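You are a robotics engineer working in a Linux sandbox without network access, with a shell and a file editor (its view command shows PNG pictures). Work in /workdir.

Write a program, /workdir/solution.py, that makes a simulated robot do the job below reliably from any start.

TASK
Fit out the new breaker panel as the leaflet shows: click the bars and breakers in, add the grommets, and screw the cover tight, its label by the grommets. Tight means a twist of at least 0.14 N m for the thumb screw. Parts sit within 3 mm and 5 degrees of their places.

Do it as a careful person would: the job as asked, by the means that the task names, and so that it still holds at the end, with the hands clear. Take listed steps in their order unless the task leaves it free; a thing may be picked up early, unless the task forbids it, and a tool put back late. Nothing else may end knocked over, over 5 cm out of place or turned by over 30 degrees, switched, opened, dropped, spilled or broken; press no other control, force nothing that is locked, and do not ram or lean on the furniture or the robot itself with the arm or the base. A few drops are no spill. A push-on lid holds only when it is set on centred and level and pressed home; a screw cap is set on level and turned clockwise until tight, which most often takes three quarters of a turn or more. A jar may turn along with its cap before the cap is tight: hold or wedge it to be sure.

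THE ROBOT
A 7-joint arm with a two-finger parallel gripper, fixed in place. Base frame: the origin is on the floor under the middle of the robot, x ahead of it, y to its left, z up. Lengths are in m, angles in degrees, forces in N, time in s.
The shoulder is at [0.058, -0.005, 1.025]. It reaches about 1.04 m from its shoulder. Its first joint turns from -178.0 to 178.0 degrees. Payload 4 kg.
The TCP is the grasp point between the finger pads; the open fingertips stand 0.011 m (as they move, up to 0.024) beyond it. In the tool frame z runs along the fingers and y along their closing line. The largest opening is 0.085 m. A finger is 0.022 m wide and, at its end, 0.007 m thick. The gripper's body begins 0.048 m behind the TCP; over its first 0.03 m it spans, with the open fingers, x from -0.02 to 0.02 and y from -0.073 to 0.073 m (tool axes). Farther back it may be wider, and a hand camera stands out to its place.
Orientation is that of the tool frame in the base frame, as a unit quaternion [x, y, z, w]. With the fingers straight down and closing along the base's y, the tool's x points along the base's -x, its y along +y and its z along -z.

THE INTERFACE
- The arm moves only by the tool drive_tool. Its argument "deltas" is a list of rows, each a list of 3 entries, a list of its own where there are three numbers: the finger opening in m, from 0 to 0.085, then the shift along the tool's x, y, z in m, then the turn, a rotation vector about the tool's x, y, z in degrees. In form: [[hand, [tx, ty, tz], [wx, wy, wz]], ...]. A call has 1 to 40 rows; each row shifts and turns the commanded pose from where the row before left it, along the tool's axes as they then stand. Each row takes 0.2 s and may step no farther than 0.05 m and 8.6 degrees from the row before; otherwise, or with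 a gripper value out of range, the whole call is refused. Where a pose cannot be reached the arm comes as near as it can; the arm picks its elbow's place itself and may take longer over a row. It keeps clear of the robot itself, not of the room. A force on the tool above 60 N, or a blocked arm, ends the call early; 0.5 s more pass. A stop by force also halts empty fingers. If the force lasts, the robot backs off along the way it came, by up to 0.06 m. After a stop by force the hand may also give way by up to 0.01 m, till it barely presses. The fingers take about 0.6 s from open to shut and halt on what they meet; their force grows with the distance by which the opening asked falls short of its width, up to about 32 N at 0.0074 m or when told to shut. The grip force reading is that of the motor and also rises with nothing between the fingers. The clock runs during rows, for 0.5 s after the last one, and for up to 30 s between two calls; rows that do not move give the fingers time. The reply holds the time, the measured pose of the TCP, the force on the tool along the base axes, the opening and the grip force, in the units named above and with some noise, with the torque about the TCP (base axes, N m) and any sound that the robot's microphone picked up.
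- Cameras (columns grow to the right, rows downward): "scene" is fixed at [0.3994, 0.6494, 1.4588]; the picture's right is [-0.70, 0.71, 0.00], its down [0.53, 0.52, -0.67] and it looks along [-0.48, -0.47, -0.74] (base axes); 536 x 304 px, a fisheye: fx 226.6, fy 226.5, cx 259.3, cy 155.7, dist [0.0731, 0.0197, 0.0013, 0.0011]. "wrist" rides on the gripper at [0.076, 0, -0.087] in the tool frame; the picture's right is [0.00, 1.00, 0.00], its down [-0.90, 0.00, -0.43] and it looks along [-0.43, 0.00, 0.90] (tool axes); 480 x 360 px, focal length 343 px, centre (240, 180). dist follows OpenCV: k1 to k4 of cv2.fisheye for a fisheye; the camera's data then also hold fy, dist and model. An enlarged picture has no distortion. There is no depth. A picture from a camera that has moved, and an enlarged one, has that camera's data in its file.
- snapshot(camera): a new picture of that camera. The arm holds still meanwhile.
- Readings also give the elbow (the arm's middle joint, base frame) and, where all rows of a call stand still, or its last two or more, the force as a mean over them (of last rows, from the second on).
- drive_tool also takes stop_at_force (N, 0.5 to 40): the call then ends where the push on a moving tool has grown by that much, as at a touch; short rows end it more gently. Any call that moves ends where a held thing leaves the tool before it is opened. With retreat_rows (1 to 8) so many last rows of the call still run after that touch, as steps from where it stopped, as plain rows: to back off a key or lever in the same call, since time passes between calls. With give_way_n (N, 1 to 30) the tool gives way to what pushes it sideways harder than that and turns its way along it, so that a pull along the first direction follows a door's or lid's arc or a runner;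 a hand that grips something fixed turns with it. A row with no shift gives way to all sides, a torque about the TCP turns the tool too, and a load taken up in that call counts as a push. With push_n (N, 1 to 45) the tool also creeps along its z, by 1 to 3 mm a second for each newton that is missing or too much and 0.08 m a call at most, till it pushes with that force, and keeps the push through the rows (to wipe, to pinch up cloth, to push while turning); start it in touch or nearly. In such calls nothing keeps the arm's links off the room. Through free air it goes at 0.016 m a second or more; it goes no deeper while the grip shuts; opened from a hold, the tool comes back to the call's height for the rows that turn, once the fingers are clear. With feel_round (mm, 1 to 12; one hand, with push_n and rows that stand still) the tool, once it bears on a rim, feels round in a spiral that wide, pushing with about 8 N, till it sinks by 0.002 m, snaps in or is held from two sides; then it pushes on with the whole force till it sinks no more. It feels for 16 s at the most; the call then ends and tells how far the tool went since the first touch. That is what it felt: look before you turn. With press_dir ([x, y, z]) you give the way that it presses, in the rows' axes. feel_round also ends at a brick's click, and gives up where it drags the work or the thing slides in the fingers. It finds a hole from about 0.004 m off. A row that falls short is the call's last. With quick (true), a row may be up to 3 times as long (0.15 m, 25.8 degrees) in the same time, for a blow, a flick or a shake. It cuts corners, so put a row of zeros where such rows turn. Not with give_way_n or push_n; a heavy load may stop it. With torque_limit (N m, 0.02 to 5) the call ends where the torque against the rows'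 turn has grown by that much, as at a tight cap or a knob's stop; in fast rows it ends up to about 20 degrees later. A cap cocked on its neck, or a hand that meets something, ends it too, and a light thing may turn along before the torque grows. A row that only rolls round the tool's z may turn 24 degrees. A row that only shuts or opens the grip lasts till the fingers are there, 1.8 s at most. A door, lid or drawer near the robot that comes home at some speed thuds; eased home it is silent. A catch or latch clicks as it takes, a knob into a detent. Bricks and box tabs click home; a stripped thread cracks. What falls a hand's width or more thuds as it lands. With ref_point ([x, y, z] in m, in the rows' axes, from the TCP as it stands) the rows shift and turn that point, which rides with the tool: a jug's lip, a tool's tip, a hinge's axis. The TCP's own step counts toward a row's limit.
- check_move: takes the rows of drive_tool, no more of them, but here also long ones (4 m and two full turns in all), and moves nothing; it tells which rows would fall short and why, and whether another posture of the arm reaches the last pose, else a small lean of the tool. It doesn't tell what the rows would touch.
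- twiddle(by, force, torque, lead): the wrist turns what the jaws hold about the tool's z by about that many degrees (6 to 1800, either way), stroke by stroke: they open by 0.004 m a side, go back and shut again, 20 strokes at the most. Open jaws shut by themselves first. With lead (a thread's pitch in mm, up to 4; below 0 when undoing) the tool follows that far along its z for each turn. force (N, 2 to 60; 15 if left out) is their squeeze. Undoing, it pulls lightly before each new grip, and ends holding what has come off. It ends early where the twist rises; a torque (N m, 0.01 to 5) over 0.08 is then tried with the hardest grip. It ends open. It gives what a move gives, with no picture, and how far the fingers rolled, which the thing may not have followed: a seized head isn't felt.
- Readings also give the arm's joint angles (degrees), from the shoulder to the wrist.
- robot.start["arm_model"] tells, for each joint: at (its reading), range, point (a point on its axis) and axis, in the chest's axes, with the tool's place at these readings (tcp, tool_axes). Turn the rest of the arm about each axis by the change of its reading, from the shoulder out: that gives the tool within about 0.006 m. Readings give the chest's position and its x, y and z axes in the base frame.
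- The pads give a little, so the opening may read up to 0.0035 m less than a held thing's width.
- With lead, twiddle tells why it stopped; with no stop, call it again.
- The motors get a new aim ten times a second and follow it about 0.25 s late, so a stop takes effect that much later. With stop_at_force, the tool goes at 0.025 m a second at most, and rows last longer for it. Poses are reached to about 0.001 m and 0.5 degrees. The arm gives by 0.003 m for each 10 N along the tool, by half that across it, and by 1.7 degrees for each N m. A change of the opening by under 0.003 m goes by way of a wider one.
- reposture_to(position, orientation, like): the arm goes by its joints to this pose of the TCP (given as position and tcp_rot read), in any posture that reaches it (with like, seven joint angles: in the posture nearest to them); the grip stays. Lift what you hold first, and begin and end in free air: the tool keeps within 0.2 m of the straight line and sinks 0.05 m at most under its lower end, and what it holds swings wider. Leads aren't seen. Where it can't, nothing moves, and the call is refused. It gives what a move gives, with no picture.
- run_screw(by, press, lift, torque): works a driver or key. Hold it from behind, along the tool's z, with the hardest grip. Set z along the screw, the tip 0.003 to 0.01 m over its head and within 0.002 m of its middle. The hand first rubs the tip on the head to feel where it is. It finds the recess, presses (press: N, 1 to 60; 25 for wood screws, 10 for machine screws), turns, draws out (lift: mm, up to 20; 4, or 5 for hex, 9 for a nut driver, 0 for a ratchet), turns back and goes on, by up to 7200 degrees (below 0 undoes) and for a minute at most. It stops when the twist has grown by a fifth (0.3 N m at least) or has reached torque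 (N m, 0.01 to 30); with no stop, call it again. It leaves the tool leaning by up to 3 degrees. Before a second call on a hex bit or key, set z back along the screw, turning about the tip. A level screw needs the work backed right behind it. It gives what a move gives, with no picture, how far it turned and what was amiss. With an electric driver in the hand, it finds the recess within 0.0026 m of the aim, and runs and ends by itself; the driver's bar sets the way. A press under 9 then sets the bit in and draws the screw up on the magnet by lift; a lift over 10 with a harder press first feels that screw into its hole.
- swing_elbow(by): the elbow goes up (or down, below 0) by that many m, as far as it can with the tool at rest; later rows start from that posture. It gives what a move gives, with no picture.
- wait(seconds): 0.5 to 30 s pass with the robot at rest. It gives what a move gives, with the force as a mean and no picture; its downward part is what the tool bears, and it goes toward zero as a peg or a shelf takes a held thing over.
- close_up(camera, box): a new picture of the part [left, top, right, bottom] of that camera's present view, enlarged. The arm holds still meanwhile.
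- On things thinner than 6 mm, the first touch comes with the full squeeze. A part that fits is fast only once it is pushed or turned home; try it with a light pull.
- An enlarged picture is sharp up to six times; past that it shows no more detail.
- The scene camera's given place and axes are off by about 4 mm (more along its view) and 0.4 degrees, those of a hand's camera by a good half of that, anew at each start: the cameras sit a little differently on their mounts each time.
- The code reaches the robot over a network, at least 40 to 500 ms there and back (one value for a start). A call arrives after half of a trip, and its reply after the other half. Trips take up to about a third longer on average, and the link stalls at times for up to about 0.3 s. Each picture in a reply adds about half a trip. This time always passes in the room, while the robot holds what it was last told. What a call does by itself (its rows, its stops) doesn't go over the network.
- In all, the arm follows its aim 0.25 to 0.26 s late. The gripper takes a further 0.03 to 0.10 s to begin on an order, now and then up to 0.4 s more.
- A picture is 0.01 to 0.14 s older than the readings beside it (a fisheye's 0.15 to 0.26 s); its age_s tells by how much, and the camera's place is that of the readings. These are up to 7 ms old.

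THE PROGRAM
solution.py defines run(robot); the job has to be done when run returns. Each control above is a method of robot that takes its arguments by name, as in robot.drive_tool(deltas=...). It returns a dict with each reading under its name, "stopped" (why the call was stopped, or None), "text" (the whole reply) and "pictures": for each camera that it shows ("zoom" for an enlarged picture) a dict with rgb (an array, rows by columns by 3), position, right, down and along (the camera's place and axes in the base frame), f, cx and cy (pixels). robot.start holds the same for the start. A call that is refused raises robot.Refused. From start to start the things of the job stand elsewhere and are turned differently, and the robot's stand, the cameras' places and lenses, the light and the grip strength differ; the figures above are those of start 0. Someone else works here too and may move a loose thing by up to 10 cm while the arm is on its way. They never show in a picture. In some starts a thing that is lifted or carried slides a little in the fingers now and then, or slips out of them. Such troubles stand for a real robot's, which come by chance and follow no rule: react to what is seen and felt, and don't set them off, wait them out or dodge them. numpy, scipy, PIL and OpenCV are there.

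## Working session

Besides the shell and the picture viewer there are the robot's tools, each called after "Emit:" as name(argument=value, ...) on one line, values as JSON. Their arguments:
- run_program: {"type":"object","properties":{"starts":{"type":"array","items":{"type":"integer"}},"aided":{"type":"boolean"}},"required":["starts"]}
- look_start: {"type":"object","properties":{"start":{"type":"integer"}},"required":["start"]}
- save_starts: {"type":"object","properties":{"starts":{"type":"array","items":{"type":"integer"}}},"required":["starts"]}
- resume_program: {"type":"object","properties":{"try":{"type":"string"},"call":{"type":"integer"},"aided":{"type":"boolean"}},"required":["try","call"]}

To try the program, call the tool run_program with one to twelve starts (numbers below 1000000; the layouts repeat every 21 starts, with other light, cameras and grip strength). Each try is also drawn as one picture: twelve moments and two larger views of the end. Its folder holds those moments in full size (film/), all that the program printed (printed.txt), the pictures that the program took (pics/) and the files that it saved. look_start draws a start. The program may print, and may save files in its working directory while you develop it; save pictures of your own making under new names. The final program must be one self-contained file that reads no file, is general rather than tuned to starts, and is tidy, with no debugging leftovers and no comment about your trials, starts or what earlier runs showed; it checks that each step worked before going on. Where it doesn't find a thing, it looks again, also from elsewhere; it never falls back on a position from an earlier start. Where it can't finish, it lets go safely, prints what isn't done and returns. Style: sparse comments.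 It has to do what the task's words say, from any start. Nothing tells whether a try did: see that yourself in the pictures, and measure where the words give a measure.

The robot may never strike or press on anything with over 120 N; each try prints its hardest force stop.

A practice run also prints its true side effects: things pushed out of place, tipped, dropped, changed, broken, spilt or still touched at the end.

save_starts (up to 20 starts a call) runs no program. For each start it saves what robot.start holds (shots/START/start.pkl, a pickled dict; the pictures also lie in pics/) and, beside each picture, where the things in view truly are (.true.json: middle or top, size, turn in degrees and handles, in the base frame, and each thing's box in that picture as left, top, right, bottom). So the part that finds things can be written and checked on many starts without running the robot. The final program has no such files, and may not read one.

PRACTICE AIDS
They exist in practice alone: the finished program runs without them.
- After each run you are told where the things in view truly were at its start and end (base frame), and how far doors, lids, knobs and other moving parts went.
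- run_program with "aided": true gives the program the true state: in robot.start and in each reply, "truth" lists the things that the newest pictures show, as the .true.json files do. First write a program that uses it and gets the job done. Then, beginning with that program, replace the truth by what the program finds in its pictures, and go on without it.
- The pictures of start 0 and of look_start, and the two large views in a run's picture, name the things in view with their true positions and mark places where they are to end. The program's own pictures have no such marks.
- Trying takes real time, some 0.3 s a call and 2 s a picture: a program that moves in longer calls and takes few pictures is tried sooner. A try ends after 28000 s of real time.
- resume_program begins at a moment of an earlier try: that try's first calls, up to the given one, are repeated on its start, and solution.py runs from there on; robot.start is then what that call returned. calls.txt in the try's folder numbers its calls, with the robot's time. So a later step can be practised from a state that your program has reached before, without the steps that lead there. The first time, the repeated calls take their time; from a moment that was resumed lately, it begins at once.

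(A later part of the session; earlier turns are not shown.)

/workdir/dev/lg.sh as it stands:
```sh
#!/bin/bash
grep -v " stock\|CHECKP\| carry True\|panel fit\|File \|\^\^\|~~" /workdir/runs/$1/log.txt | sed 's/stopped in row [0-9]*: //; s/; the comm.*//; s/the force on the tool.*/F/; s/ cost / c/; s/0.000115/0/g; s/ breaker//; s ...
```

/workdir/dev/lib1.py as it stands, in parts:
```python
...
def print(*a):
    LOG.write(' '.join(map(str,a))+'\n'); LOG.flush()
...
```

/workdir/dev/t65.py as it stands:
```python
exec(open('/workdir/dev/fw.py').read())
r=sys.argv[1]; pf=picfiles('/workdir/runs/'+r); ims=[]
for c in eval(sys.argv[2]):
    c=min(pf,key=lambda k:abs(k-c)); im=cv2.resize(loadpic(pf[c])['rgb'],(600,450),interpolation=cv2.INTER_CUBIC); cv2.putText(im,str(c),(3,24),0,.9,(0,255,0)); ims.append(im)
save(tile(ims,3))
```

Emit:
run_program(starts=[222,225,226,227,228,229,230,231,232,233,234,235])

```text
start 222: the program ran to its end; ended at 1768 s after 749 calls; force stops 0; side effects: none; picture: runs/027_start222/film.png
truly, at the start (base frame, m): cable grommet middle [0.591, 0.024, 0.752], turned -135.0 degrees; cable grommet middle [0.661, 0.015, 0.752], turned -63.0 degrees; cable grommet middle [0.608, -0.006, 0.752], turned 33.0 degrees; panel cover middle [0.896, -0.129, 0.764], turned -80.0 degrees; neutral bar middle [0.418, 0.12, 0.748], turned -74.0 degrees; ground bar middle [0.535, 0.132, 0.748], turned -35.0 degrees; main breaker middle [0.344, 0.233, 0.775], turned -174.0 degrees; double breaker middle [0.245, 0.386, 0.775], turned -118.0 degrees; breaker middle [0.585, 0.445, 0.775], turned -40.0 degrees; breaker middle [0.458, 0.259, 0.775], turned -30.0 degrees; breaker middle [0.354, 0.462, 0.775], turned 87.0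 degrees; breaker middle [0.401, 0.424, 0.775], turned -45.0 degrees; breaker middle [0.497, 0.619, 0.775], turned -137.0 degrees; breaker middle [0.486, 0.498, 0.775], turned -119.0 degrees; breaker middle [0.498, 0.392, 0.775], turned 167.0 degrees; breaker middle [0.417, 0.339, 0.775], turned -16.0 degrees
truly, at the end (base frame, m): cable grommet middle [0.542, 0.16, 0.794], turned -45.0 degrees; cable grommet middle [0.599, 0.103, 0.794], turned -45.0 degrees; cable grommet middle [0.656, 0.048, 0.794], turned -45.0 degrees; panel cover middle [0.664, 0.171, 0.818], turned -45.0 degrees; main breaker middle [0.598, 0.237, 0.789], turned -45.0 degrees; double breaker middle [0.624, 0.21, 0.789], turned -45.0 degrees; breaker middle [0.645, 0.19, 0.789], turned -45.0 degrees; breaker middle [0.658, 0.176, 0.789], turned -45.0 degrees; breaker middle [0.725, 0.109, 0.789], turned -45.0 degrees; breaker middle [0.685, 0.15, 0.789], turned -45.0 degrees; breaker middle [0.698, 0.136, 0.789], turned -45.0 degrees; breaker middle [0.739, 0.096, 0.789], turned -45.0 degrees; breaker middle [0.671, 0.163, 0.789], turned -45.0 degrees; breaker middle [0.712, 0.123, 0.789], turned -45.0 degrees; thumb screw middle [0.503, 0.216, 0.81], turned -153.0 degrees; thumb screw middle [0.711, 0.008, 0.81], turned -73.0 degrees
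The panel is fitted out and its cover is tight.

start 225: the program ran to its end; ended at 1674 s after 880 calls; force stops 0; side effects: none; picture: runs/027_start225/film.png
truly, at the start (base frame, m): cable grommet middle [0.615, -0.023, 0.752], turned 112.0 degrees; cable grommet middle [0.688, -0.041, 0.752], turned -94.0 degrees; cable grommet middle [0.764, -0.099, 0.752], turned -169.0 degrees; panel cover middle [0.916, -0.166, 0.77], turned 45.0 degrees; neutral bar middle [0.452, 0.055, 0.748], turned 131.0 degrees; ground bar middle [0.558, 0.074, 0.748], turned -29.0 degrees; main breaker middle [0.414, 0.172, 0.775], turned 36.0 degrees; double breaker middle [0.332, 0.387, 0.775], turned -34.0 degrees; breaker middle [0.566, 0.293, 0.775], turned -113.0 degrees; breaker middle [0.509, 0.174, 0.775], turned -46.0 degrees; breaker middle [0.388, 0.31, 0.775], turned -44.0 degrees; breaker middle [0.466, 0.31, 0.775], turned -40.0 degrees; breaker middle [0.543, 0.503, 0.775], turned -71.0 degrees; breaker middle [0.545, 0.403, 0.775], turned 96.0 degrees; breaker middle [0.682, 0.33, 0.775], turned 97.0 degrees; breaker middle [0.492, 0.256, 0.775], turned -47.0 degrees
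truly, at the end (base frame, m): cable grommet middle [0.612, 0.09, 0.794], turned 135.0 degrees; cable grommet middle [0.67, 0.033, 0.794], turned 135.0 degrees; cable grommet middle [0.726, -0.022, 0.794], turned 135.0 degrees; panel cover middle [0.735, 0.1, 0.818], turned -45.0 degrees; main breaker middle [0.668, 0.166, 0.789], turned -45.0 degrees; double breaker middle [0.695, 0.14, 0.789], turned -45.0 degrees; breaker middle [0.715, 0.119, 0.789], turned -45.0 degrees; breaker middle [0.729, 0.106, 0.789], turned -45.0 degrees; breaker middle [0.796, 0.039, 0.789], turned -45.0 degrees; breaker middle [0.756, 0.079, 0.789], turned -45.0 degrees; breaker middle [0.769, 0.066, 0.789], turned -45.0 degrees; breaker middle [0.809, 0.025, 0.789], turned -45.0 degrees; breaker middle [0.742, 0.093, 0.789], turned -45.0 degrees; breaker middle [0.782, 0.052, 0.789], turned -45.0 degrees; thumb screw middle [0.573, 0.145, 0.81], turned 145.0 degrees; thumb screw middle [0.689, 0.261, 0.81], turned 46.0 degrees
The panel is fitted out and its cover is tight.

start 226: the program ran to its end; ended at 1510 s after 772 calls; force stops 0; side effects: none; picture: runs/027_start226/film.png
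truly, at the start (base frame, m): cable grommet middle [0.566, 0.078, 0.752], turned -55.0 degrees; cable grommet middle [0.531, 0.123, 0.752], turned 9.0 degrees; cable grommet middle [0.633, 0.013, 0.752], turned -139.0 degrees; panel cover middle [0.831, -0.031, 0.77], turned 51.0 degrees; neutral bar middle [0.36, 0.132, 0.748], turned 122.0 degrees; ground bar middle [0.434, 0.183, 0.748], turned 168.0 degrees; main breaker middle [0.338, 0.273, 0.775], turned -34.0 degrees; double breaker middle [0.206, 0.38, 0.775], turned 34.0 degrees; breaker middle [0.535, 0.58, 0.775], turned 79.0 degrees; breaker middle [0.455, 0.352, 0.775], turned -148.0 degrees; breaker middle [0.2, 0.522, 0.775], turned -122.0 degrees; breaker middle [0.27, 0.487, 0.775], turned 147.0 degrees; breaker middle [0.444, 0.555, 0.775], turned -179.0 degrees; breaker middle [0.453, 0.463, 0.775], turned -31.0 degrees; breaker middle [0.542, 0.448, 0.775], turned -58.0 degrees; breaker middle [0.338, 0.366, 0.775], turned -38.0 degrees
truly, at the end (base frame, m): cable grommet middle [0.563, 0.139, 0.794], turned -45.0 degrees; cable grommet middle [0.621, 0.083, 0.794], turned -45.0 degrees; panel cover middle [0.629, 0.206, 0.818], turned -45.0 degrees; main breaker middle [0.562, 0.272, 0.789], turned -45.0 degrees; double breaker middle [0.589, 0.246, 0.789], turned -45.0 degrees; breaker middle [0.609, 0.225, 0.789], turned -45.0 degrees; breaker middle [0.623, 0.212, 0.789], turned -45.0 degrees; breaker middle [0.69, 0.145, 0.789], turned -45.0 degrees; breaker middle [0.663, 0.172, 0.789], turned -45.0 degrees; breaker middle [0.649, 0.185, 0.789], turned -45.0 degrees; breaker middle [0.676, 0.158, 0.789], turned -45.0 degrees; breaker middle [0.636, 0.199, 0.789], turned -45.0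 degrees; breaker middle [0.703, 0.131, 0.789], turned -45.0 degrees; thumb screw middle [0.467, 0.251, 0.81], turned 156.0 degrees; thumb screw middle [0.583, 0.367, 0.81], turned 141.0 degrees; thumb screw middle [0.675, 0.043, 0.81], turned -23.0 degrees
The panel is fitted out and its cover is tight.

start 227: the program ran to its end; ended at 1863 s after 905 calls; force stops 0; side effects: none; picture: runs/027_start227/film.png
truly, at the start (base frame, m): cable grommet middle [0.604, 0.101, 0.752], turned -43.0 degrees; cable grommet middle [0.672, 0.057, 0.752], turned -37.0 degrees; cable grommet middle [0.805, 0.039, 0.752], turned -155.0 degrees; panel cover middle [0.88, -0.06, 0.77], turned 45.0 degrees; neutral bar middle [0.418, 0.175, 0.748], turned 171.0 degrees; ground bar middle [0.529, 0.18, 0.748], turned 125.0 degrees; main breaker middle [0.351, 0.274, 0.775], turned -13.0 degrees; double breaker middle [0.288, 0.367, 0.775], turned -158.0 degrees; breaker middle [0.606, 0.439, 0.775], turned 134.0 degrees; breaker middle [0.505, 0.336, 0.775], turned -44.0 degrees; breaker middle [0.361, 0.458, 0.775], turned -93.0 degrees; breaker middle [0.402, 0.389, 0.775], turned -53.0 degrees; breaker middle [0.426, 0.593, 0.775], turned -14.0 degrees; breaker middle [0.623, 0.525, 0.775], turned -58.0 degrees; breaker middle [0.619, 0.383, 0.775], turned -50.0 degrees; breaker middle [0.496, 0.415, 0.775], turned 144.0 degrees
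truly, at the end (base frame, m): cable grommet middle [0.634, 0.139, 0.794], turned -45.0 degrees; cable grommet middle [0.69, 0.083, 0.794], turned 135.0 degrees; panel cover middle [0.7, 0.205, 0.818], turned -45.0 degrees; main breaker middle [0.633, 0.272, 0.789], turned -45.0 degrees; double breaker middle [0.66, 0.246, 0.789], turned -45.0 degrees; breaker middle [0.68, 0.225, 0.789], turned -45.0 degrees; breaker middle [0.693, 0.212, 0.789], turned -45.0 degrees; breaker middle [0.76, 0.145, 0.789], turned -45.0 degrees; breaker middle [0.72, 0.185, 0.789], turned -45.0 degrees; breaker middle [0.734, 0.172, 0.789], turned -45.0 degrees; breaker middle [0.774, 0.131, 0.789], turned -45.0 degrees; breaker middle [0.707, 0.199, 0.789], turned -45.0 degrees; breaker middle [0.747, 0.158, 0.789], turned -45.0 degrees; thumb screw middle [0.538, 0.251, 0.81], turned -80.0 degrees; thumb screw middle [0.746, 0.043, 0.81], turned -3.0 degrees; thumb screw middle [0.862, 0.159, 0.81], turned -101.0 degrees
The panel is fitted out and its cover is tight.

start 228: the program ran to its end; ended at 1649 s after 699 calls; force stops 0; side effects: none; picture: runs/027_start228/film.png
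truly, at the start (base frame, m): cable grommet middle [0.592, 0.045, 0.752], turned 7.0 degrees; cable grommet middle [0.671, -0.067, 0.752], turned -165.0 degrees; panel cover middle [0.845, -0.095, 0.77], turned 45.0 degrees; neutral bar middle [0.422, 0.125, 0.748], turned -51.0 degrees; ground bar middle [0.486, 0.148, 0.748], turned -39.0 degrees; main breaker middle [0.278, 0.254, 0.775], turned -166.0 degrees; double breaker middle [0.234, 0.378, 0.775], turned 127.0 degrees; breaker middle [0.508, 0.33, 0.775], turned -41.0 degrees; breaker middle [0.497, 0.254, 0.775], turned 147.0 degrees; breaker middle [0.344, 0.421, 0.775], turned -19.0 degrees; breaker middle [0.347, 0.208, 0.775], turned 144.0 degrees; breaker middle [0.48, 0.586, 0.775], turned 169.0 degrees; breaker middle [0.505, 0.506, 0.775], turned -73.0 degrees; breaker middle [0.595, 0.385, 0.775], turned 98.0 degrees; breaker middle [0.409, 0.288, 0.775], turned -44.0 degrees; thumb screw middle [0.48, 0.043, 0.754], turned -102.0 degrees
truly, at the end (base frame, m): cable grommet middle [0.599, 0.104, 0.794], turned 135.0 degrees; cable grommet middle [0.542, 0.161, 0.794], turned -45.0 degrees; cable grommet middle [0.656, 0.047, 0.794], turned 135.0 degrees; panel cover middle [0.664, 0.171, 0.818], turned -45.0 degrees; main breaker middle [0.597, 0.237, 0.789], turned -45.0 degrees; double breaker middle [0.624, 0.21, 0.789], turned -45.0 degrees; breaker middle [0.644, 0.19, 0.789], turned -45.0 degrees; breaker middle [0.658, 0.177, 0.789], turned -45.0 degrees; breaker middle [0.725, 0.11, 0.789], turned -45.0 degrees; breaker middle [0.685, 0.15, 0.789], turned -45.0 degrees; breaker middle [0.698, 0.136, 0.789], turned -45.0 degrees; breaker middle [0.739, 0.096, 0.789], turned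 -45.0 degrees; breaker middle [0.671, 0.163, 0.789], turned -45.0 degrees; breaker middle [0.712, 0.123, 0.789], turned -45.0 degrees; thumb screw middle [0.503, 0.216, 0.81], turned -106.0 degrees; thumb screw middle [0.619, 0.332, 0.81], turned 176.0 degrees
The panel is fitted out and its cover is tight.

start 229: the program ran to its end; ended at 1972 s after 1017 calls; force stops 0; side effects: none; picture: runs/027_start229/film.png
truly, at the start (base frame, m): cable grommet middle [0.666, -0.017, 0.752], turned 49.0 degrees; cable grommet middle [0.7, -0.079, 0.752], turned 28.0 degrees; panel cover middle [0.946, -0.227, 0.77], turned -143.0 degrees; neutral bar middle [0.558, -0.069, 0.748], turned -44.0 degrees; ground bar middle [0.537, 0.064, 0.748], turned -47.0 degrees; main breaker middle [0.386, 0.207, 0.775], turned -46.0 degrees; double breaker middle [0.342, 0.294, 0.775], turned 177.0 degrees; breaker middle [0.578, 0.336, 0.775], turned -42.0 degrees; breaker middle [0.521, 0.172, 0.775], turned 53.0 degrees; breaker middle [0.486, 0.464, 0.775], turned -34.0 degrees; breaker middle [0.486, 0.327, 0.775], turned -57.0 degrees; breaker middle [0.468, 0.378, 0.775], turned -50.0 degrees; breaker middle [0.668, 0.485, 0.775], turned -117.0 degrees; breaker middle [0.685, 0.318, 0.775], turned -100.0 degrees; breaker middle [0.436, 0.185, 0.775], turned -46.0 degrees; thumb screw middle [0.824, -0.124, 0.754], turned -6.0 degrees
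truly, at the end (base frame, m): cable grommet middle [0.613, 0.09, 0.794], turned 136.0 degrees; cable grommet middle [0.67, 0.033, 0.794], turned -45.0 degrees; cable grommet middle [0.726, -0.023, 0.794], turned 135.0 degrees; panel cover middle [0.734, 0.099, 0.818], turned -45.0 degrees; main breaker middle [0.668, 0.166, 0.789], turned -45.0 degrees; double breaker middle [0.695, 0.14, 0.789], turned -45.0 degrees; breaker middle [0.715, 0.119, 0.789], turned -45.0 degrees; breaker middle [0.729, 0.106, 0.789], turned -45.0 degrees; breaker middle [0.796, 0.039, 0.789], turned -45.0 degrees; breaker middle [0.756, 0.079, 0.789], turned -45.0 degrees; breaker middle [0.769, 0.066, 0.789], turned -45.0 degrees; breaker middle [0.809, 0.025, 0.789], turned -45.0 degrees; breaker middle [0.742, 0.093, 0.789], turned -45.0 degrees; breaker middle [0.782, 0.052, 0.789], turned -45.0 degrees; thumb screw middle [0.573, 0.145, 0.81], turned -53.0 degrees; thumb screw middle [0.689, 0.261, 0.81], turned -4.0 degrees
The panel is fitted out and its cover is tight.

start 230: the program ran to its end; ended at 1660 s after 796 calls; force stops 0; side effects: none; picture: runs/027_start230/film.png
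truly, at the start (base frame, m): cable grommet middle [0.365, -0.428, 0.752], turned 171.0 degrees; cable grommet middle [0.372, -0.374, 0.752], turned -96.0 degrees; cable grommet middle [0.327, -0.462, 0.752], turned -2.0 degrees; panel cover middle [0.455, -0.752, 0.77], turned -16.0 degrees; neutral bar middle [0.294, -0.296, 0.748], turned -90.0 degrees; ground bar middle [0.381, -0.238, 0.748], turned -154.0 degrees; main breaker middle [0.287, -0.152, 0.775], turned -114.0 degrees; double breaker middle [0.282, -0.009, 0.775], turned 159.0 degrees; breaker middle [0.566, -0.133, 0.775], turned 109.0 degrees; breaker middle [0.428, -0.155, 0.775], turned -73.0 degrees; breaker middle [0.372, 0.004, 0.775], turned -177.0 degrees; breaker middle [0.433, 0.023, 0.775], turned 156.0 degrees; breaker middle [0.669, -0.021, 0.775], turned -114.0 degrees; breaker middle [0.522, -0.05, 0.775], turned 135.0 degrees; breaker middle [0.592, -0.234, 0.775], turned -149.0 degrees; breaker middle [0.407, -0.093, 0.775], turned -81.0 degrees
truly, at the end (base frame, m): panel cover middle [0.49, -0.4, 0.818], turned -90.0 degrees; main breaker middle [0.49, -0.305, 0.789], turned -90.0 degrees; double breaker middle [0.49, -0.343, 0.789], turned -90.0 degrees; breaker middle [0.49, -0.372, 0.789], turned -90.0 degrees; breaker middle [0.49, -0.391, 0.789], turned -90.0 degrees; breaker middle [0.49, -0.486, 0.789], turned -90.0 degrees; breaker middle [0.49, -0.448, 0.789], turned -90.0 degrees; breaker middle [0.49, -0.429, 0.789], turned -90.0 degrees; breaker middle [0.49, -0.505, 0.789], turned -90.0 degrees; breaker middle [0.49, -0.41, 0.789], turned -90.0 degrees; breaker middle [0.49, -0.467, 0.789], turned -90.0 degrees; thumb screw middle [0.572, -0.253, 0.81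], turned 98.0 degrees; thumb screw middle [0.572, -0.547, 0.81], turned 73.0 degrees
The panel is fitted out and its cover is tight.

start 231: the program ran to its end; ended at 1907 s after 1013 calls; force stops 0; side effects: none; picture: runs/027_start231/film.png
truly, at the start (base frame, m): cable grommet middle [0.657, -0.045, 0.752], turned 147.0 degrees; cable grommet middle [0.73, -0.139, 0.752], turned 180.0 degrees; cable grommet middle [0.806, -0.178, 0.752], turned -140.0 degrees; panel cover middle [0.982, -0.23, 0.77], turned -118.0 degrees; neutral bar middle [0.528, -0.009, 0.748], turned 95.0 degrees; ground bar middle [0.563, 0.06, 0.748], turned -45.0 degrees; main breaker middle [0.421, 0.118, 0.775], turned -71.0 degrees; double breaker middle [0.326, 0.278, 0.775], turned -108.0 degrees; breaker middle [0.628, 0.377, 0.775], turned -51.0 degrees; breaker middle [0.549, 0.161, 0.775], turned 39.0 degrees; breaker middle [0.448, 0.326, 0.775], turned -156.0 degrees; breaker middle [0.414, 0.228, 0.775], turned 152.0 degrees; breaker middle [0.574, 0.485, 0.775], turned -97.0 degrees; breaker middle [0.593, 0.405, 0.775], turned 134.0 degrees; breaker middle [0.693, 0.263, 0.775], turned -173.0 degrees; breaker middle [0.566, 0.253, 0.775], turned 17.0 degrees
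truly, at the end (base frame, m): cable grommet middle [0.649, 0.055, 0.794], turned 135.0 degrees; cable grommet middle [0.705, -0.001, 0.794], turned 135.0 degrees; cable grommet middle [0.762, -0.058, 0.794], turned 135.0 degrees; panel cover middle [0.77, 0.064, 0.818], turned -45.0 degrees; main breaker middle [0.704, 0.131, 0.789], turned -45.0 degrees; double breaker middle [0.73, 0.104, 0.789], turned -45.0 degrees; breaker middle [0.751, 0.084, 0.789], turned -45.0 degrees; breaker middle [0.764, 0.071, 0.789], turned -45.0 degrees; breaker middle [0.831, 0.004, 0.789], turned -44.0 degrees; breaker middle [0.791, 0.044, 0.789], turned -45.0 degrees; breaker middle [0.804, 0.03, 0.789], turned -45.0 degrees; breaker middle [0.845, -0.01, 0.789], turned -44.0 degrees; breaker middle [0.777, 0.057, 0.789], turned -45.0 degrees; breaker middle [0.818, 0.017, 0.789], turned -45.0 degrees; thumb screw middle [0.609, 0.11, 0.81], turned 31.0 degrees; thumb screw middle [0.725, 0.226, 0.81], turned -130.0 degrees
The panel is fitted out and its cover is tight.

start 232: the program ran to its end; ended at 2008 s after 860 calls; force stops 0; side effects: none; picture: runs/027_start232/film.png
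truly, at the start (base frame, m): cable grommet middle [0.404, -0.424, 0.752], turned 68.0 degrees; panel cover middle [0.508, -0.831, 0.764], turned -123.0 degrees; neutral bar middle [0.329, -0.377, 0.748], turned -87.0 degrees; ground bar middle [0.389, -0.299, 0.748], turned -102.0 degrees; main breaker middle [0.353, -0.183, 0.775], turned -92.0 degrees; double breaker middle [0.338, -0.006, 0.775], turned 171.0 degrees; breaker middle [0.71, -0.24, 0.775], turned 119.0 degrees; breaker middle [0.475, -0.225, 0.775], turned -88.0 degrees; breaker middle [0.521, 0.044, 0.775], turned -164.0 degrees; breaker middle [0.529, -0.053, 0.775], turned -129.0 degrees; breaker middle [0.703, -0.104, 0.775], turned -45.0 degrees; breaker middle [0.555, -0.12, 0.775], turned -99.0 degrees; breaker middle [0.603, -0.179, 0.775], turned -73.0 degrees; breaker middle [0.473, -0.179, 0.775], turned -83.0 degrees
truly, at the end (base frame, m): panel cover middle [0.54, -0.45, 0.818], turned -90.0 degrees; main breaker middle [0.54, -0.355, 0.789], turned -90.0 degrees; thumb screw middle [0.622, -0.303, 0.81], turned -80.0 degrees
The panel is fitted out and its cover is tight.

start 233: the program ran to its end; ended at 1513 s after 828 calls; force stops 0; side effects: none; picture: runs/027_start233/film.png
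truly, at the start (base frame, m): cable grommet middle [0.393, -0.396, 0.752], turned 22.0 degrees; cable grommet middle [0.412, -0.477, 0.752], turned -86.0 degrees; cable grommet middle [0.52, -0.553, 0.752], turned -23.0 degrees; panel cover middle [0.469, -0.753, 0.762], turned 96.0 degrees; neutral bar middle [0.31, -0.25, 0.748], turned -86.0 degrees; ground bar middle [0.391, -0.261, 0.748], turned 112.0 degrees; main breaker middle [0.366, -0.102, 0.775], turned -112.0 degrees; double breaker middle [0.372, -0.015, 0.775], turned 124.0 degrees; breaker middle [0.701, -0.105, 0.775], turned -65.0 degrees; breaker middle [0.485, -0.107, 0.775], turned -96.0 degrees; breaker middle [0.431, 0.098, 0.775], turned 44.0 degrees; breaker middle [0.477, -0.013, 0.775], turned -88.0 degrees; breaker middle [0.614, -0.02, 0.775], turned -92.0 degrees; breaker middle [0.706, -0.006, 0.775], turned -18.0 degrees; breaker middle [0.589, -0.128, 0.775], turned 43.0 degrees; breaker middle [0.481, -0.054, 0.775], turned -89.0 degrees
truly, at the end (base frame, m): panel cover middle [0.541, -0.351, 0.818], turned -90.0 degrees; main breaker middle [0.54, -0.255, 0.789], turned -90.0 degrees; double breaker middle [0.54, -0.293, 0.789], turned -90.0 degrees; breaker middle [0.54, -0.322, 0.789], turned -90.0 degrees; breaker middle [0.54, -0.341, 0.789], turned -90.0 degrees; breaker middle [0.54, -0.436, 0.789], turned -90.0 degrees; breaker middle [0.54, -0.398, 0.789], turned -90.0 degrees; breaker middle [0.54, -0.379, 0.789], turned -90.0 degrees; breaker middle [0.54, -0.455, 0.789], turned -90.0 degrees; breaker middle [0.54, -0.36, 0.789], turned -90.0 degrees; breaker middle [0.54, -0.417, 0.789], turned -90.0 degrees; thumb screw middle [0.458, -0.497, 0.81], turned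 -79.0 degrees; thumb screw middle [0.622, -0.497, 0.81], turned -153.0 degrees; thumb screw middle [0.622, -0.203, 0.81], turned -171.0 degrees
The panel is fitted out and its cover is tight.

start 234: the program ran to its end; ended at 1747 s after 878 calls; force stops 0; side effects: none; picture: runs/027_start234/film.png
truly, at the start (base frame, m): cable grommet middle [0.343, -0.446, 0.752], turned -159.0 degrees; cable grommet middle [0.406, -0.466, 0.752], turned -179.0 degrees; cable grommet middle [0.393, -0.604, 0.752], turned -99.0 degrees; panel cover middle [0.432, -0.836, 0.763], turned 79.0 degrees; neutral bar middle [0.329, -0.331, 0.748], turned 49.0 degrees; ground bar middle [0.427, -0.296, 0.748], turned -98.0 degrees; main breaker middle [0.343, -0.192, 0.775], turned -52.0 degrees; double breaker middle [0.337, -0.065, 0.775], turned 149.0 degrees; breaker middle [0.713, -0.238, 0.775], turned -114.0 degrees; breaker middle [0.513, -0.233, 0.775], turned 149.0 degrees; breaker middle [0.449, -0.014, 0.775], turned -151.0 degrees; breaker middle [0.503, -0.116, 0.775], turned -85.0 degrees; breaker middle [0.563, 0.047, 0.775], turned -60.0 degrees; breaker middle [0.648, -0.057, 0.775], turned 131.0 degrees; breaker middle [0.62, -0.169, 0.775], turned -62.0 degrees; breaker middle [0.441, -0.164, 0.775], turned -92.0 degrees
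truly, at the end (base frame, m): cable grommet middle [0.446, -0.37, 0.794], turned -90.0 degrees; cable grommet middle [0.447, -0.53, 0.794], turned -90.0 degrees; panel cover middle [0.539, -0.45, 0.818], turned -90.0 degrees; main breaker middle [0.54, -0.355, 0.789], turned -90.0 degrees; double breaker middle [0.54, -0.393, 0.789], turned -90.0 degrees; breaker middle [0.54, -0.421, 0.789], turned -90.0 degrees; breaker middle [0.54, -0.44, 0.789], turned -90.0 degrees; breaker middle [0.54, -0.535, 0.789], turned -90.0 degrees; breaker middle [0.54, -0.479, 0.789], turned -90.0 degrees; breaker middle [0.54, -0.497, 0.789], turned -90.0 degrees; breaker middle [0.54, -0.554, 0.789], turned -90.0 degrees; breaker middle [0.54, -0.459, 0.789], turned -90.0 degrees; breaker middle [0.54, -0.516, 0.789], turned -90.0 degrees; thumb screw middle [0.458, -0.303, 0.81], turned -161.0 degrees; thumb screw middle [0.458, -0.597, 0.81], turned -105.0 degrees; thumb screw middle [0.622, -0.303, 0.81], turned 92.0 degrees
The panel is fitted out and its cover is tight.

start 235: the program ran to its end; ended at 1519 s after 803 calls; force stops 0; side effects: none; picture: runs/027_start235/film.png
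truly, at the start (base frame, m): cable grommet middle [0.586, 0.05, 0.752], turned -62.0 degrees; cable grommet middle [0.678, -0.07, 0.752], turned 3.0 degrees; panel cover middle [0.913, -0.133, 0.77], turned 89.0 degrees; neutral bar middle [0.422, 0.069, 0.748], turned -38.0 degrees; ground bar middle [0.508, 0.115, 0.748], turned -61.0 degrees; main breaker middle [0.365, 0.235, 0.775], turned 111.0 degrees; double breaker middle [0.238, 0.361, 0.775], turned -148.0 degrees; breaker middle [0.511, 0.358, 0.775], turned 131.0 degrees; breaker middle [0.52, 0.299, 0.775], turned 128.0 degrees; breaker middle [0.312, 0.423, 0.775], turned -5.0 degrees; breaker middle [0.381, 0.391, 0.775], turned -32.0 degrees; breaker middle [0.461, 0.552, 0.775], turned 128.0 degrees; breaker middle [0.647, 0.561, 0.775], turned -98.0 degrees; breaker middle [0.621, 0.365, 0.775], turned -48.0 degrees; breaker middle [0.469, 0.405, 0.775], turned -44.0 degrees; thumb screw middle [0.538, 0.007, 0.757], turned -45.0 degrees
truly, at the end (base frame, m): cable grommet middle [0.543, 0.16, 0.794], turned -45.0 degrees; cable grommet middle [0.599, 0.104, 0.794], turned -45.0 degrees; cable grommet middle [0.655, 0.047, 0.794], turned -45.0 degrees; panel cover middle [0.664, 0.17, 0.818], turned -45.0 degrees; main breaker middle [0.597, 0.237, 0.789], turned -45.0 degrees; double breaker middle [0.624, 0.21, 0.789], turned -45.0 degrees; breaker middle [0.644, 0.19, 0.789], turned -45.0 degrees; breaker middle [0.658, 0.177, 0.789], turned -45.0 degrees; breaker middle [0.725, 0.11, 0.789], turned -45.0 degrees; breaker middle [0.685, 0.15, 0.789], turned -45.0 degrees; breaker middle [0.698, 0.136, 0.789], turned -45.0 degrees; breaker middle [0.739, 0.096, 0.789], turned -44.0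 degrees; breaker middle [0.671, 0.163, 0.789], turned -45.0 degrees; breaker middle [0.712, 0.123, 0.789], turned -45.0 degrees; thumb screw middle [0.503, 0.216, 0.81], turned -41.0 degrees; thumb screw middle [0.711, 0.008, 0.81], turned -71.0 degrees
The panel is fitted out and its cover is tight.
```

```bash
cd /workdir; for d in runs/027_*; do echo "== $d"; grep -h "DROP\|MISHAP\|slide \|snatch\|skim\|blocked\|travel stopped\|carry False\|carry None" $d/log.txt | cut -c1-130 | sed 's/-0\.000/0/g'; done
```

```text
== runs/027_start222
53 142/59 slide ground bar 41 0.012 0.004 [1.6 1.6 1.8 1.8 1.8] 0.0911 from [-111.1 -127.0 10.7] [-42.4 -42.4 0.0] [-0.149 0.352 -
366 788/120 slide cover 224 0.045 0.004 [2.2 2.4 2.4 2.5 2.9] 0.813 from [263.2 33.4 15.0] [-0.0 -70.0 0.0] [0.220 0.375 -0.901] t
418 911/139  skim 0.0178
438 950/141  skim 0.0082
463 996/144  skim 0.0106
481 1032/146  skim 0.00731
== runs/027_start225
154 278/56 travel stopped fell short
277 475/67  carry None [0.020 0.380 0.790] None 
389 670/78  skim 0.00746
410 700/79  skim -1.11e-05
434 738/80  skim 0.0147
435 740/80  carry False [-0.400 0.600 -0.400] [0.0636] stopped in row 5: the held thing left the tool; the commanded pose is now t
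435 740/80  DROP thumb screw [139.4 -150.6 27.7] 0.009 
436 741/80 MISHAP the thumb screw slipped out of the fingers
452 776/93  skim 0.0136
452 776/94  carry None [0.220 -0.140 0.160] None 
453 780/95  carry None [-0.030 0.240 -0.250] None 
472 812/96  skim 0.00725
== runs/027_start226
51 119/44 MISHAP the ground bar is not where it was
89 195/64  carry False [0.300 0.800 0.500] [0.0935 0.155 0.164 0.166 0.166 0.165 0.164 0.16 0.132 0.104] stopped in row 10: the he
89 195/64  DROP main breaker [-232.9 -92.8 125.5] 0.0328 
90 196/64 MISHAP the main breaker slipped out of the fingers
220 420/93  DROP red breaker [61.7 0.9 66.8] 0.0333 
221 420/93 MISHAP the red breaker slipped out of the fingers
442 788/135  skim 0.00394
461 817/137  skim 0.0047
485 855/139  skim 0.0117
503 883/141  skim 0.0151
== runs/027_start227
57 139/48  carry False [-1.2 0.0 -0.7] [0.0549 0.112 0.133 0.133 0.116 0.0814] stopped in row 21: the held thing left the tool; th
57 139/48  DROP neutral bar [-23.5 26.3 94.4] 0 
58 140/48 MISHAP the neutral bar slipped out of the fingers
110 245/79  carry False [0.500 -0.400 -0.100] [0.101 0.11 0.122 0.123 0.123 0.119 0.0786] stopped in row 9: the held thing left th
110 245/79  DROP ground bar [-491.6 -122.4 91.0] 0 
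111 246/79 MISHAP the ground bar slipped out of the fingers
437 815/157 slide grommet 41 0.03 0.004 [1.7 1.8 2.3 2.4 13.2] 0.853 from [199.3 -44.3 11.6] [0.0 -60.0 0.0] [0.028 0.212 -0.977] 
512 968/184  skim 0.0122
528 997/185 MISHAP the thumb screw is not where it was
560 1095/226  skim -0.00415
582 1133/228  skim 0.00778
601 1164/230  skim 0.00791
== runs/027_start228
193 445/64 travel stopped fell short
357 765/79  skim 0.00725
378 803/81  skim 0.0196
397 842/82  skim 0.0115
414 894/84  skim 0.0172
== runs/027_start229
96 192/49  carry False [0.4 -1.0 1.2] [0.0957 0.158 0.166 0.177 0.181 0.182 0.182 0.106] stopped in row 12: the held thing left th
96 192/49  DROP double breaker [-324.5 -75.6 126.4] 0.0335 
97 194/49 MISHAP the double breaker slipped out of the fingers
294 522/83  carry None [0.160 0.610 0.220] None 
379 662/99 slide cover 87 0.072 0.004 [2.4 2.4 3.0 3.0 3.3] 0.887 from [310.8 -153.8 13.0] [0.0 30.0 0.0] [0.081 0.603 -0.794] to 
451 803/119  skim 0.0117
496 870/122  skim 0.00747
513 898/124  skim 0.0177
620 1089/125 MISHAP the thumb screw does not go in
== runs/027_start230
39 103/41 MISHAP the neutral bar was missed
451 837/109  skim 0.00703
471 870/110  skim 0.00607
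492 905/112  skim 0.0121
493 907/112  carry False [0.400 0.200 0.400] [0.0637] stopped in row 5: the held thing left the tool; the commanded pose is now th
493 907/112  DROP thumb screw [117.3 -135.0 35.2] 0.0091 
494 909/112 MISHAP the thumb screw slipped out of the fingers
509 945/129  skim 0.00969
532 997/130  skim 0.0106
== runs/027_start231
17 37/3 travel stopped fell short
111 207/51  carry False [0.0 -1.2 -0.2] [0.0939 0.165 0.167 0.178 0.181 0.181 0.18 0.105] stopped in row 12: the held thing left t
111 207/51  DROP double breaker [-370.8 -104.1 132.4] 0.0335 thud
112 208/51 MISHAP the double breaker slipped out of the fingers
299 527/94  carry None [-0.210 0.100 0.210] None 
492 842/110 slide cover 40 0.045 0.004 [8.0 8.5 9.2 10.6 10.7] inf from [408.6 -186.8 19.2] [0.0 30.0 0.0] [0.676 0.209 -0.707] to
492 842/114 slide cover 34 0.045 0.004 [8.0 8.5 9.2 10.6 10.7] 6.5 from [408.6 -186.8 19.2] [-70.0 -0.0 0.0] [0.676 0.209 -0.707] 
512 891/140 slide cover 97 0.072 0.004 [2.0 2.1 2.1 2.2 2.4] 1.09 from [295.8 -115.2 10.5] [-30.0 -0.0 0.0] [0.263 0.655 -0.708] t
601 1066/169  skim -0.00664
625 1097/170  skim 0.00519
646 1130/172  skim 0.0122
== runs/027_start232
35 106/40  carry False [0.300 0.700 -0.800] [0.0823 0.117 0.12 0.12 0.115 0.08] stopped in row 11: the held thing left the tool; t
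35 106/40  DROP neutral bar [-47.6 -113.2 96.3] 0.0001 
36 107/40 MISHAP the neutral bar slipped out of the fingers
369 768/108 slide grommet 41 0.03 0.004 [1.0 1.0 1.0 1.0 1.4] 0.0859 from [73.7 -114.5 9.8] [-42.4 -42.4 0.0] [0.126 0.323 -0.938]
412 877/132 slide cover 65 0 0 [4.9 9.0 9.3 10.0 10.4] 2.34 from [307.2 18.0 16.4] [-45.2 -69.6 0.0] [0.510 0.353 -0.785] to [340.
433 930/156 slide cover 63 0.072 0.004 [2.0 2.3 2.3 2.6 2.9] 0.864 from [254.3 -88.8 3.0] [0.0 -30.0 0.0] [0.357 -0.069 -0.932] to
481 1052/179  skim 0.0115
499 1087/181  skim 0.00831
516 1120/182  skim 0.0141
537 1163/183  skim 0.0111
== runs/027_start233
220 361/60  carry False [-0.3 -1.9 0.2] [0.0953 0.159 0.176 0.181 0.181 0.18 0.104] stopped in row 9: the held thing left the tool
220 361/60  DROP blue breaker [-231.9 -12.0 102.4] 0.0331 
221 362/60 MISHAP the blue breaker slipped out of the fingers
482 784/98  skim 0.0176
508 824/99  skim 0.0132
528 853/101  skim 0.0128
553 889/103  skim -0.00425
== runs/027_start234
440 774/112  skim 0.0176
457 802/113  skim 0.0122
458 803/113  carry False [-1.8 0.5 -0.3] [0.0649] stopped in row 6: the held thing left the tool; the commanded pose is now the me
458 803/113  DROP thumb screw [133.1 -129.5 30.4] 0.0072 
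459 805/113 MISHAP the thumb screw slipped out of the fingers
475 841/127  skim 0.0134
476 843/127  carry False [10.4 4.7 -1.8] [0.062] stopped in row 7: the held thing left the tool; the commanded pose is now the mea
476 843/127  DROP thumb screw [126.5 -123.3 31.0] 0.0075 
477 845/127 MISHAP the thumb screw slipped out of the fingers
492 882/147  skim 0.0127
493 884/147  carry False [4.7 2.1 -2.3] [0.0631] stopped in row 7: the held thing left the tool; the commanded pose is now the mea
493 884/147  DROP thumb screw [131.4 -128.5 31.5] 0.0075 
494 886/147 MISHAP the thumb screw slipped out of the fingers
510 926/165  skim 0.013
511 928/165  carry False [4.6 3.0 -1.4] [0.0638] stopped in row 7: the held thing left the tool; the commanded pose is now the mea
511 928/165  DROP thumb screw [131.0 -127.1 31.7] 0.0084 
512 929/165 MISHAP the thumb screw slipped out of the fingers
528 969/181  skim 0.011
547 1001/182  skim 0.0107
567 1034/183  skim -0.00748
== runs/027_start235
397 652/102 slide cover 230 0.07 0.004 [0.9 1.0 1.0 1.1 1.1] 0.177 from [359.6 -67.6 18.5] [-21.2 -21.2 0.0] [0.277 0.268 -0.923] 
449 758/120  skim 0.00768
466 784/121  skim 0.0124
467 786/121  carry False [1.6 9.7 2.0] [0.064] stopped in row 7: the held thing left the tool; the commanded pose is now the measu
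467 786/121  DROP thumb screw [129.6 -124.6 34.5] 0.009 
468 787/121 MISHAP the thumb screw slipped out of the fingers
484 818/134  skim 0.0075
509 852/135  skim 0.00501
526 878/137  skim 0.00623
```

```bash
cd /workdir; cat > dev/ends.py <<'E'
import sys, glob, cv2, numpy as np
ims=[]
for d in sorted(glob.glob('/workdir/runs/%s_*'%sys.argv[1])):
    f=sorted(glob.glob(d+'/film/11_*'))[0]; im=cv2.imread(f)
    hsv=cv2.cvtColor(im,cv2.COLOR_BGR2HSV)
    m=(((hsv[...,0]<5)|(hsv[...,0]>172))&(hsv[...,1]>140)&(hsv[...,2]>90)).astype(np.uint8)
    y,x=np.nonzero(m); h,w=im.shape[:2]
    cx,cy=(int(np.median(x)),int(np.median(y))) if len(x) else (w//2,h//2)
    s=int(w*0.14); x0=int(np.clip(cx-s,0,w-2*s)); y0=int(np.clip(cy-s*0.75,0,h-1.5*s))
    c=cv2.resize(im[y0:y0+int(1.5*s),x0:x0+2*s],(480,360),interpolation=cv2.INTER_CUBIC)
    cv2.putText(c,d.split('start')[-1],(3,24),0,.9,(0,255,0),2); ims.append(c)
while len(ims)%4: ims.append(ims[0]*0)
cv2.imwrite('/workdir/my/ends.png',np.vstack([np.hstack(ims[i:i+4]) for i in range(0,len(ims),4)]))
print(im.shape)
E
python3 dev/ends.py 027
```

```text
(400, 640, 3)
```

View /workdir/my/ends.png

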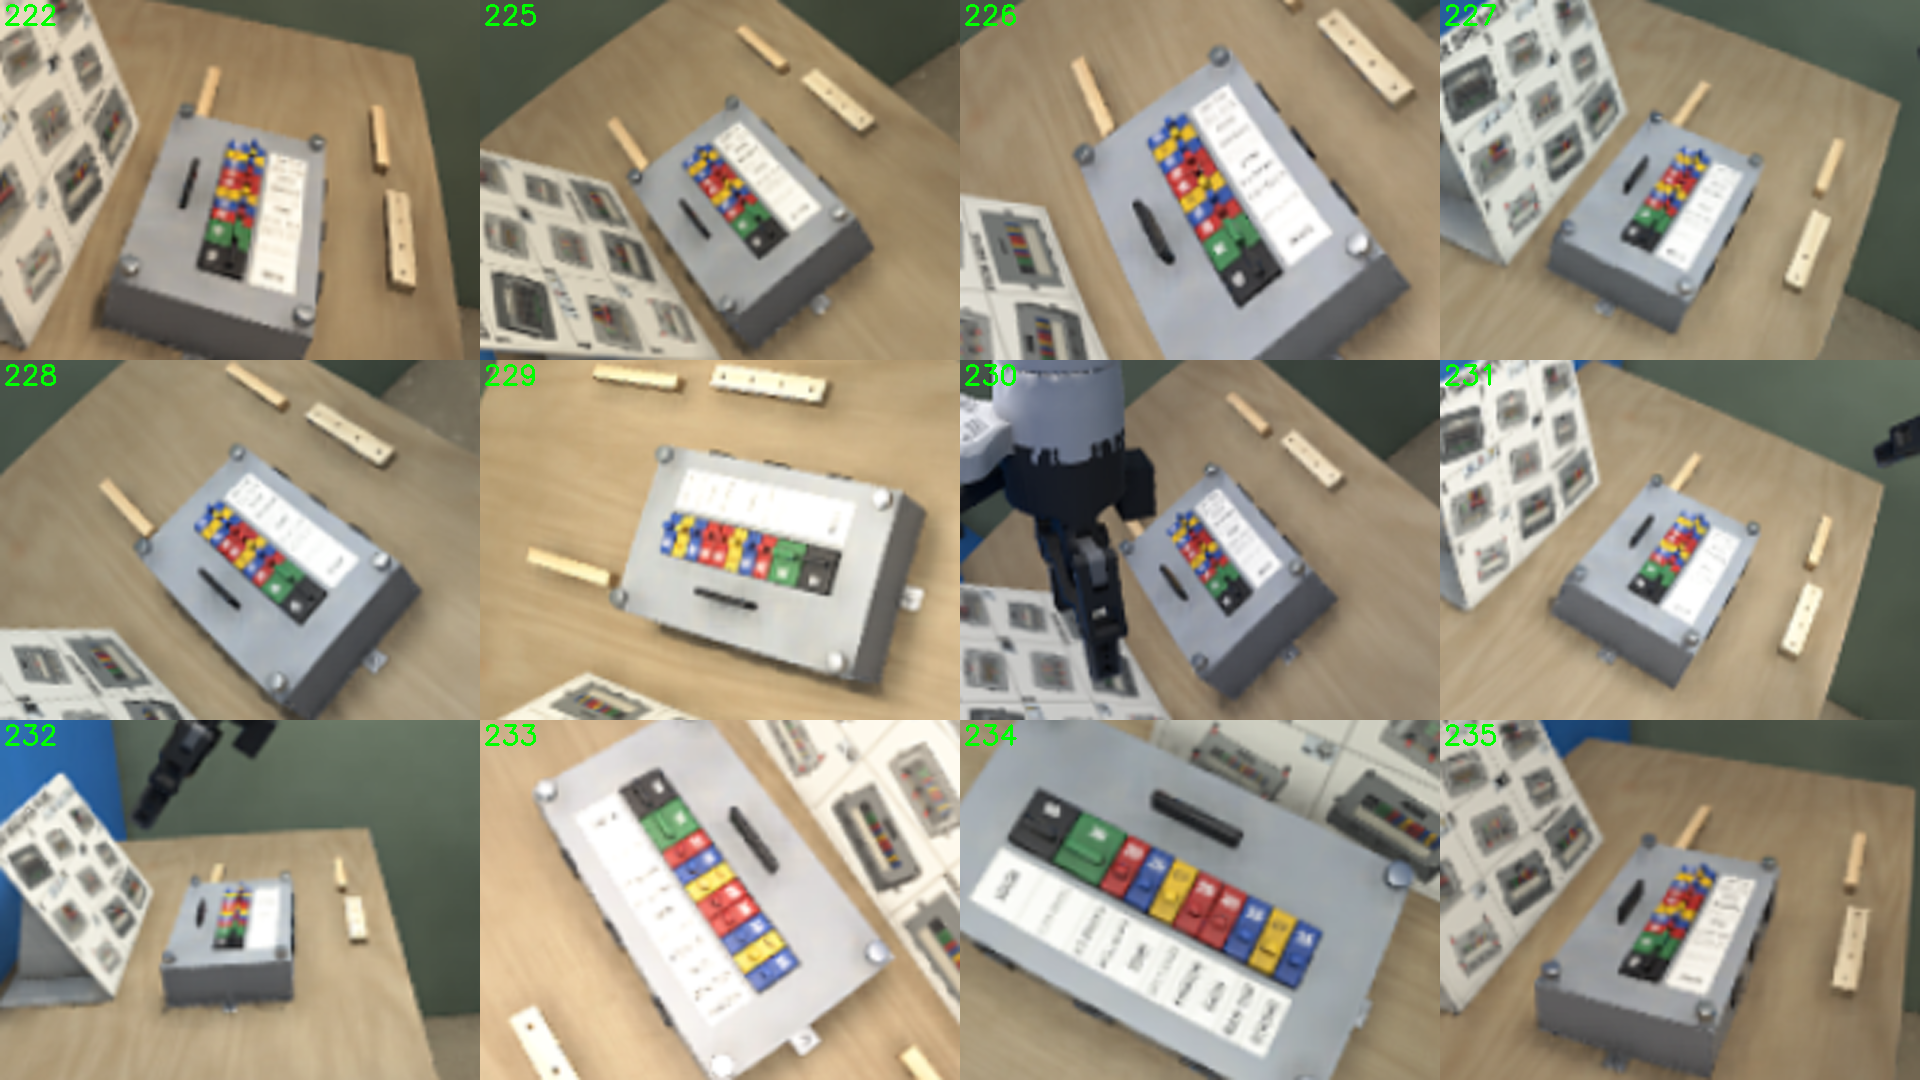

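```bash
cd /workdir; dev/lg.sh 027_start234 | sed -n '/^45[0-9] /,/^53[0-9] /p' | grep -v "review\|^    hunt" | cut -c1-170 | head -50; grep "carry True" runs/027_start234/log.txt | tail -9 | cut -c1-150;  OMP_NUM_THREADS=1 python3 dev/t65.py 027_start234 "[452,462,464,470,480,482,487,497,505]"
```

```text
451 792/112  verify 0.78 0.677 0.297 [-0.169 0.014 0.646] [-0.117 -0.301 0.001]
451 792/112 FILLED 16
451 792/112 move thumb screw final c1.5 w 0.019 hold [1.8 -6.6 45.1] [-0.129 0.483 -0.866] lean 30 30
453 796/113  inspect thumb screw 0.804 0.867 0.555 [2.8 -0.4 0.0] -0.00761
457 802/113  grip 18.8 [0.461 0.077 -0.141] [-0.1 0.550 0.460]
457 802/113  skim 0.0122
458 803/113  carry False [-1.8 0.5 -0.3] [0.0649] the held thing left the tool
458 803/113  DROP thumb screw [133.1 -129.5 30.4] 0.0072 
459 805/113 MISHAP the thumb screw slipped out of the fingers
464 812/114  fixture screw strip 1.26 0.95 0.421 0.818 0.805
464 812/121 
468 825/126 
468 825/127 move thumb screw final c1.14 w 0.019 hold [5.8 0.0 43.3] [-0.5 0 -0.866] lean 30 30
470 834/127  inspect thumb screw 0.809 0.632 0.598 [0.095 -0.442 0] 0.969
470 834/127  twins 0.334 0.334
475 841/127  grip 18.4 [-0.491 0.260 -0.764] [0 -0.340 -0.120]
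475 841/127  skim 0.0134
476 843/127  carry False [10.4 4.7 -1.8] [0.062] the held thing left the tool
476 843/127  DROP thumb screw [126.5 -123.3 31.0] 0.0075 
477 845/127 MISHAP the thumb screw slipped out of the fingers
482 851/128  fixture screw strip 1.37 0.922 0.633 0.81 0.891
482 851/138 
486 866/145 
486 866/146 move thumb screw final c1.08 w 0.019 hold [-5.0 2.9 43.3] [0.433 -0.250 -0.866] lean 30 30
488 876/146  inspect thumb screw 0.915 0.431 0.572 [0.169 -0.911 0] 0.864
488 876/146  twins 0.358 0.358
492 882/147  grip 18.9 [0.023 -0.702 0.308] [0.230 0.130 0.180]
492 882/147  skim 0.0127
493 884/147  carry False [4.7 2.1 -2.3] [0.0631] the held thing left the tool
493 884/147  DROP thumb screw [131.4 -128.5 31.5] 0.0075 
494 886/147 MISHAP the thumb screw slipped out of the fingers
499 892/148  fixture screw strip 1.44 0.917 0.599 0.805 0.909
499 892/157 
503 907/163 
503 907/164 move thumb screw final c1.08 w 0.019 hold [-5.6 1.5 43.3] [0.483 -0.129 -0.866] lean 30 30
505 919/164  inspect thumb screw 0.826 0.892 0.491 [0.172 0.298 0] -0.00463
505 919/164  twins 0.432 0.432
510 926/165  grip 18.7 [-0.446 -0.589 0.563] [0.290 0.2 0.370]
510 926/165  skim 0.013
511 928/165  carry False [4.6 3.0 -1.4] [0.0638] the held thing left the tool
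511 928/165  DROP thumb screw [131.0 -127.1 31.7] 0.0084 
512 929/165 MISHAP the thumb screw slipped out of the fingers
517 937/166  fixture screw strip 1.26 0.968 0.403 0.858 0.824
517 937/173 
521 951/179 
521 951/180 move thumb screw final c1.14 w 0.019 hold [5.8 0.0 43.3] [-0.5 0 -0.866] lean 30 30
523 962/180  inspect thumb screw 0.8 0.889 0.53 [0.663 -0.350 0] -0.00581
523 962/181  twins 0.412 0.412
528 969/181  grip 18.7 [0.020 0.017 0.8] [0.050 -0.020 0.3]
528 969/181  skim 0.011
359 636/102  carry True [0.200 0.210 -0.140] [0.0525 0.0745 0.0825 0.0835 0.0835 0.0786 0.0676 0.0556 0.0426] 
373 657/103  carry True [-0.050 -0.350 -0.140] [0.0531 0.105 0.121 0.122 0.122 0.117 0.11] 
398 705/107  carry True [0.1 -0.1 -4.6] [0.0826 0.125 0.139 0.16 0.161 0.161 0.154 0.133 0.0706 0.0496] 
418 743/109  carry True [0.1 -0.5 -4.6] [0.0699 0.137 0.259 0.259 0.154 0.119] 
441 776/112  carry True [0.260 0.270 0.010] [0.061] 
442 781/112  carry True [0.030 0.150 -0.720] [0.132 0.134 0.134 0.135 0.135 0.134 0.122] 
529 974/181  carry True [0.240 0.010 -0.350] [0.0825 0.135 0.138 0.138 0.138 0.138 0.137 0.135 0.126] 
548 1006/182  carry True [-0.130 0.340 -0.510] [0.0803 0.133 0.136 0.137 0.137 0.137 0.132 0.125] 
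568 1042/183  carry True [-0.060 0.140 -0.660] [0.0802 0.151 0.155 0.155 0.151 0.147 0.135 0.123] 
```

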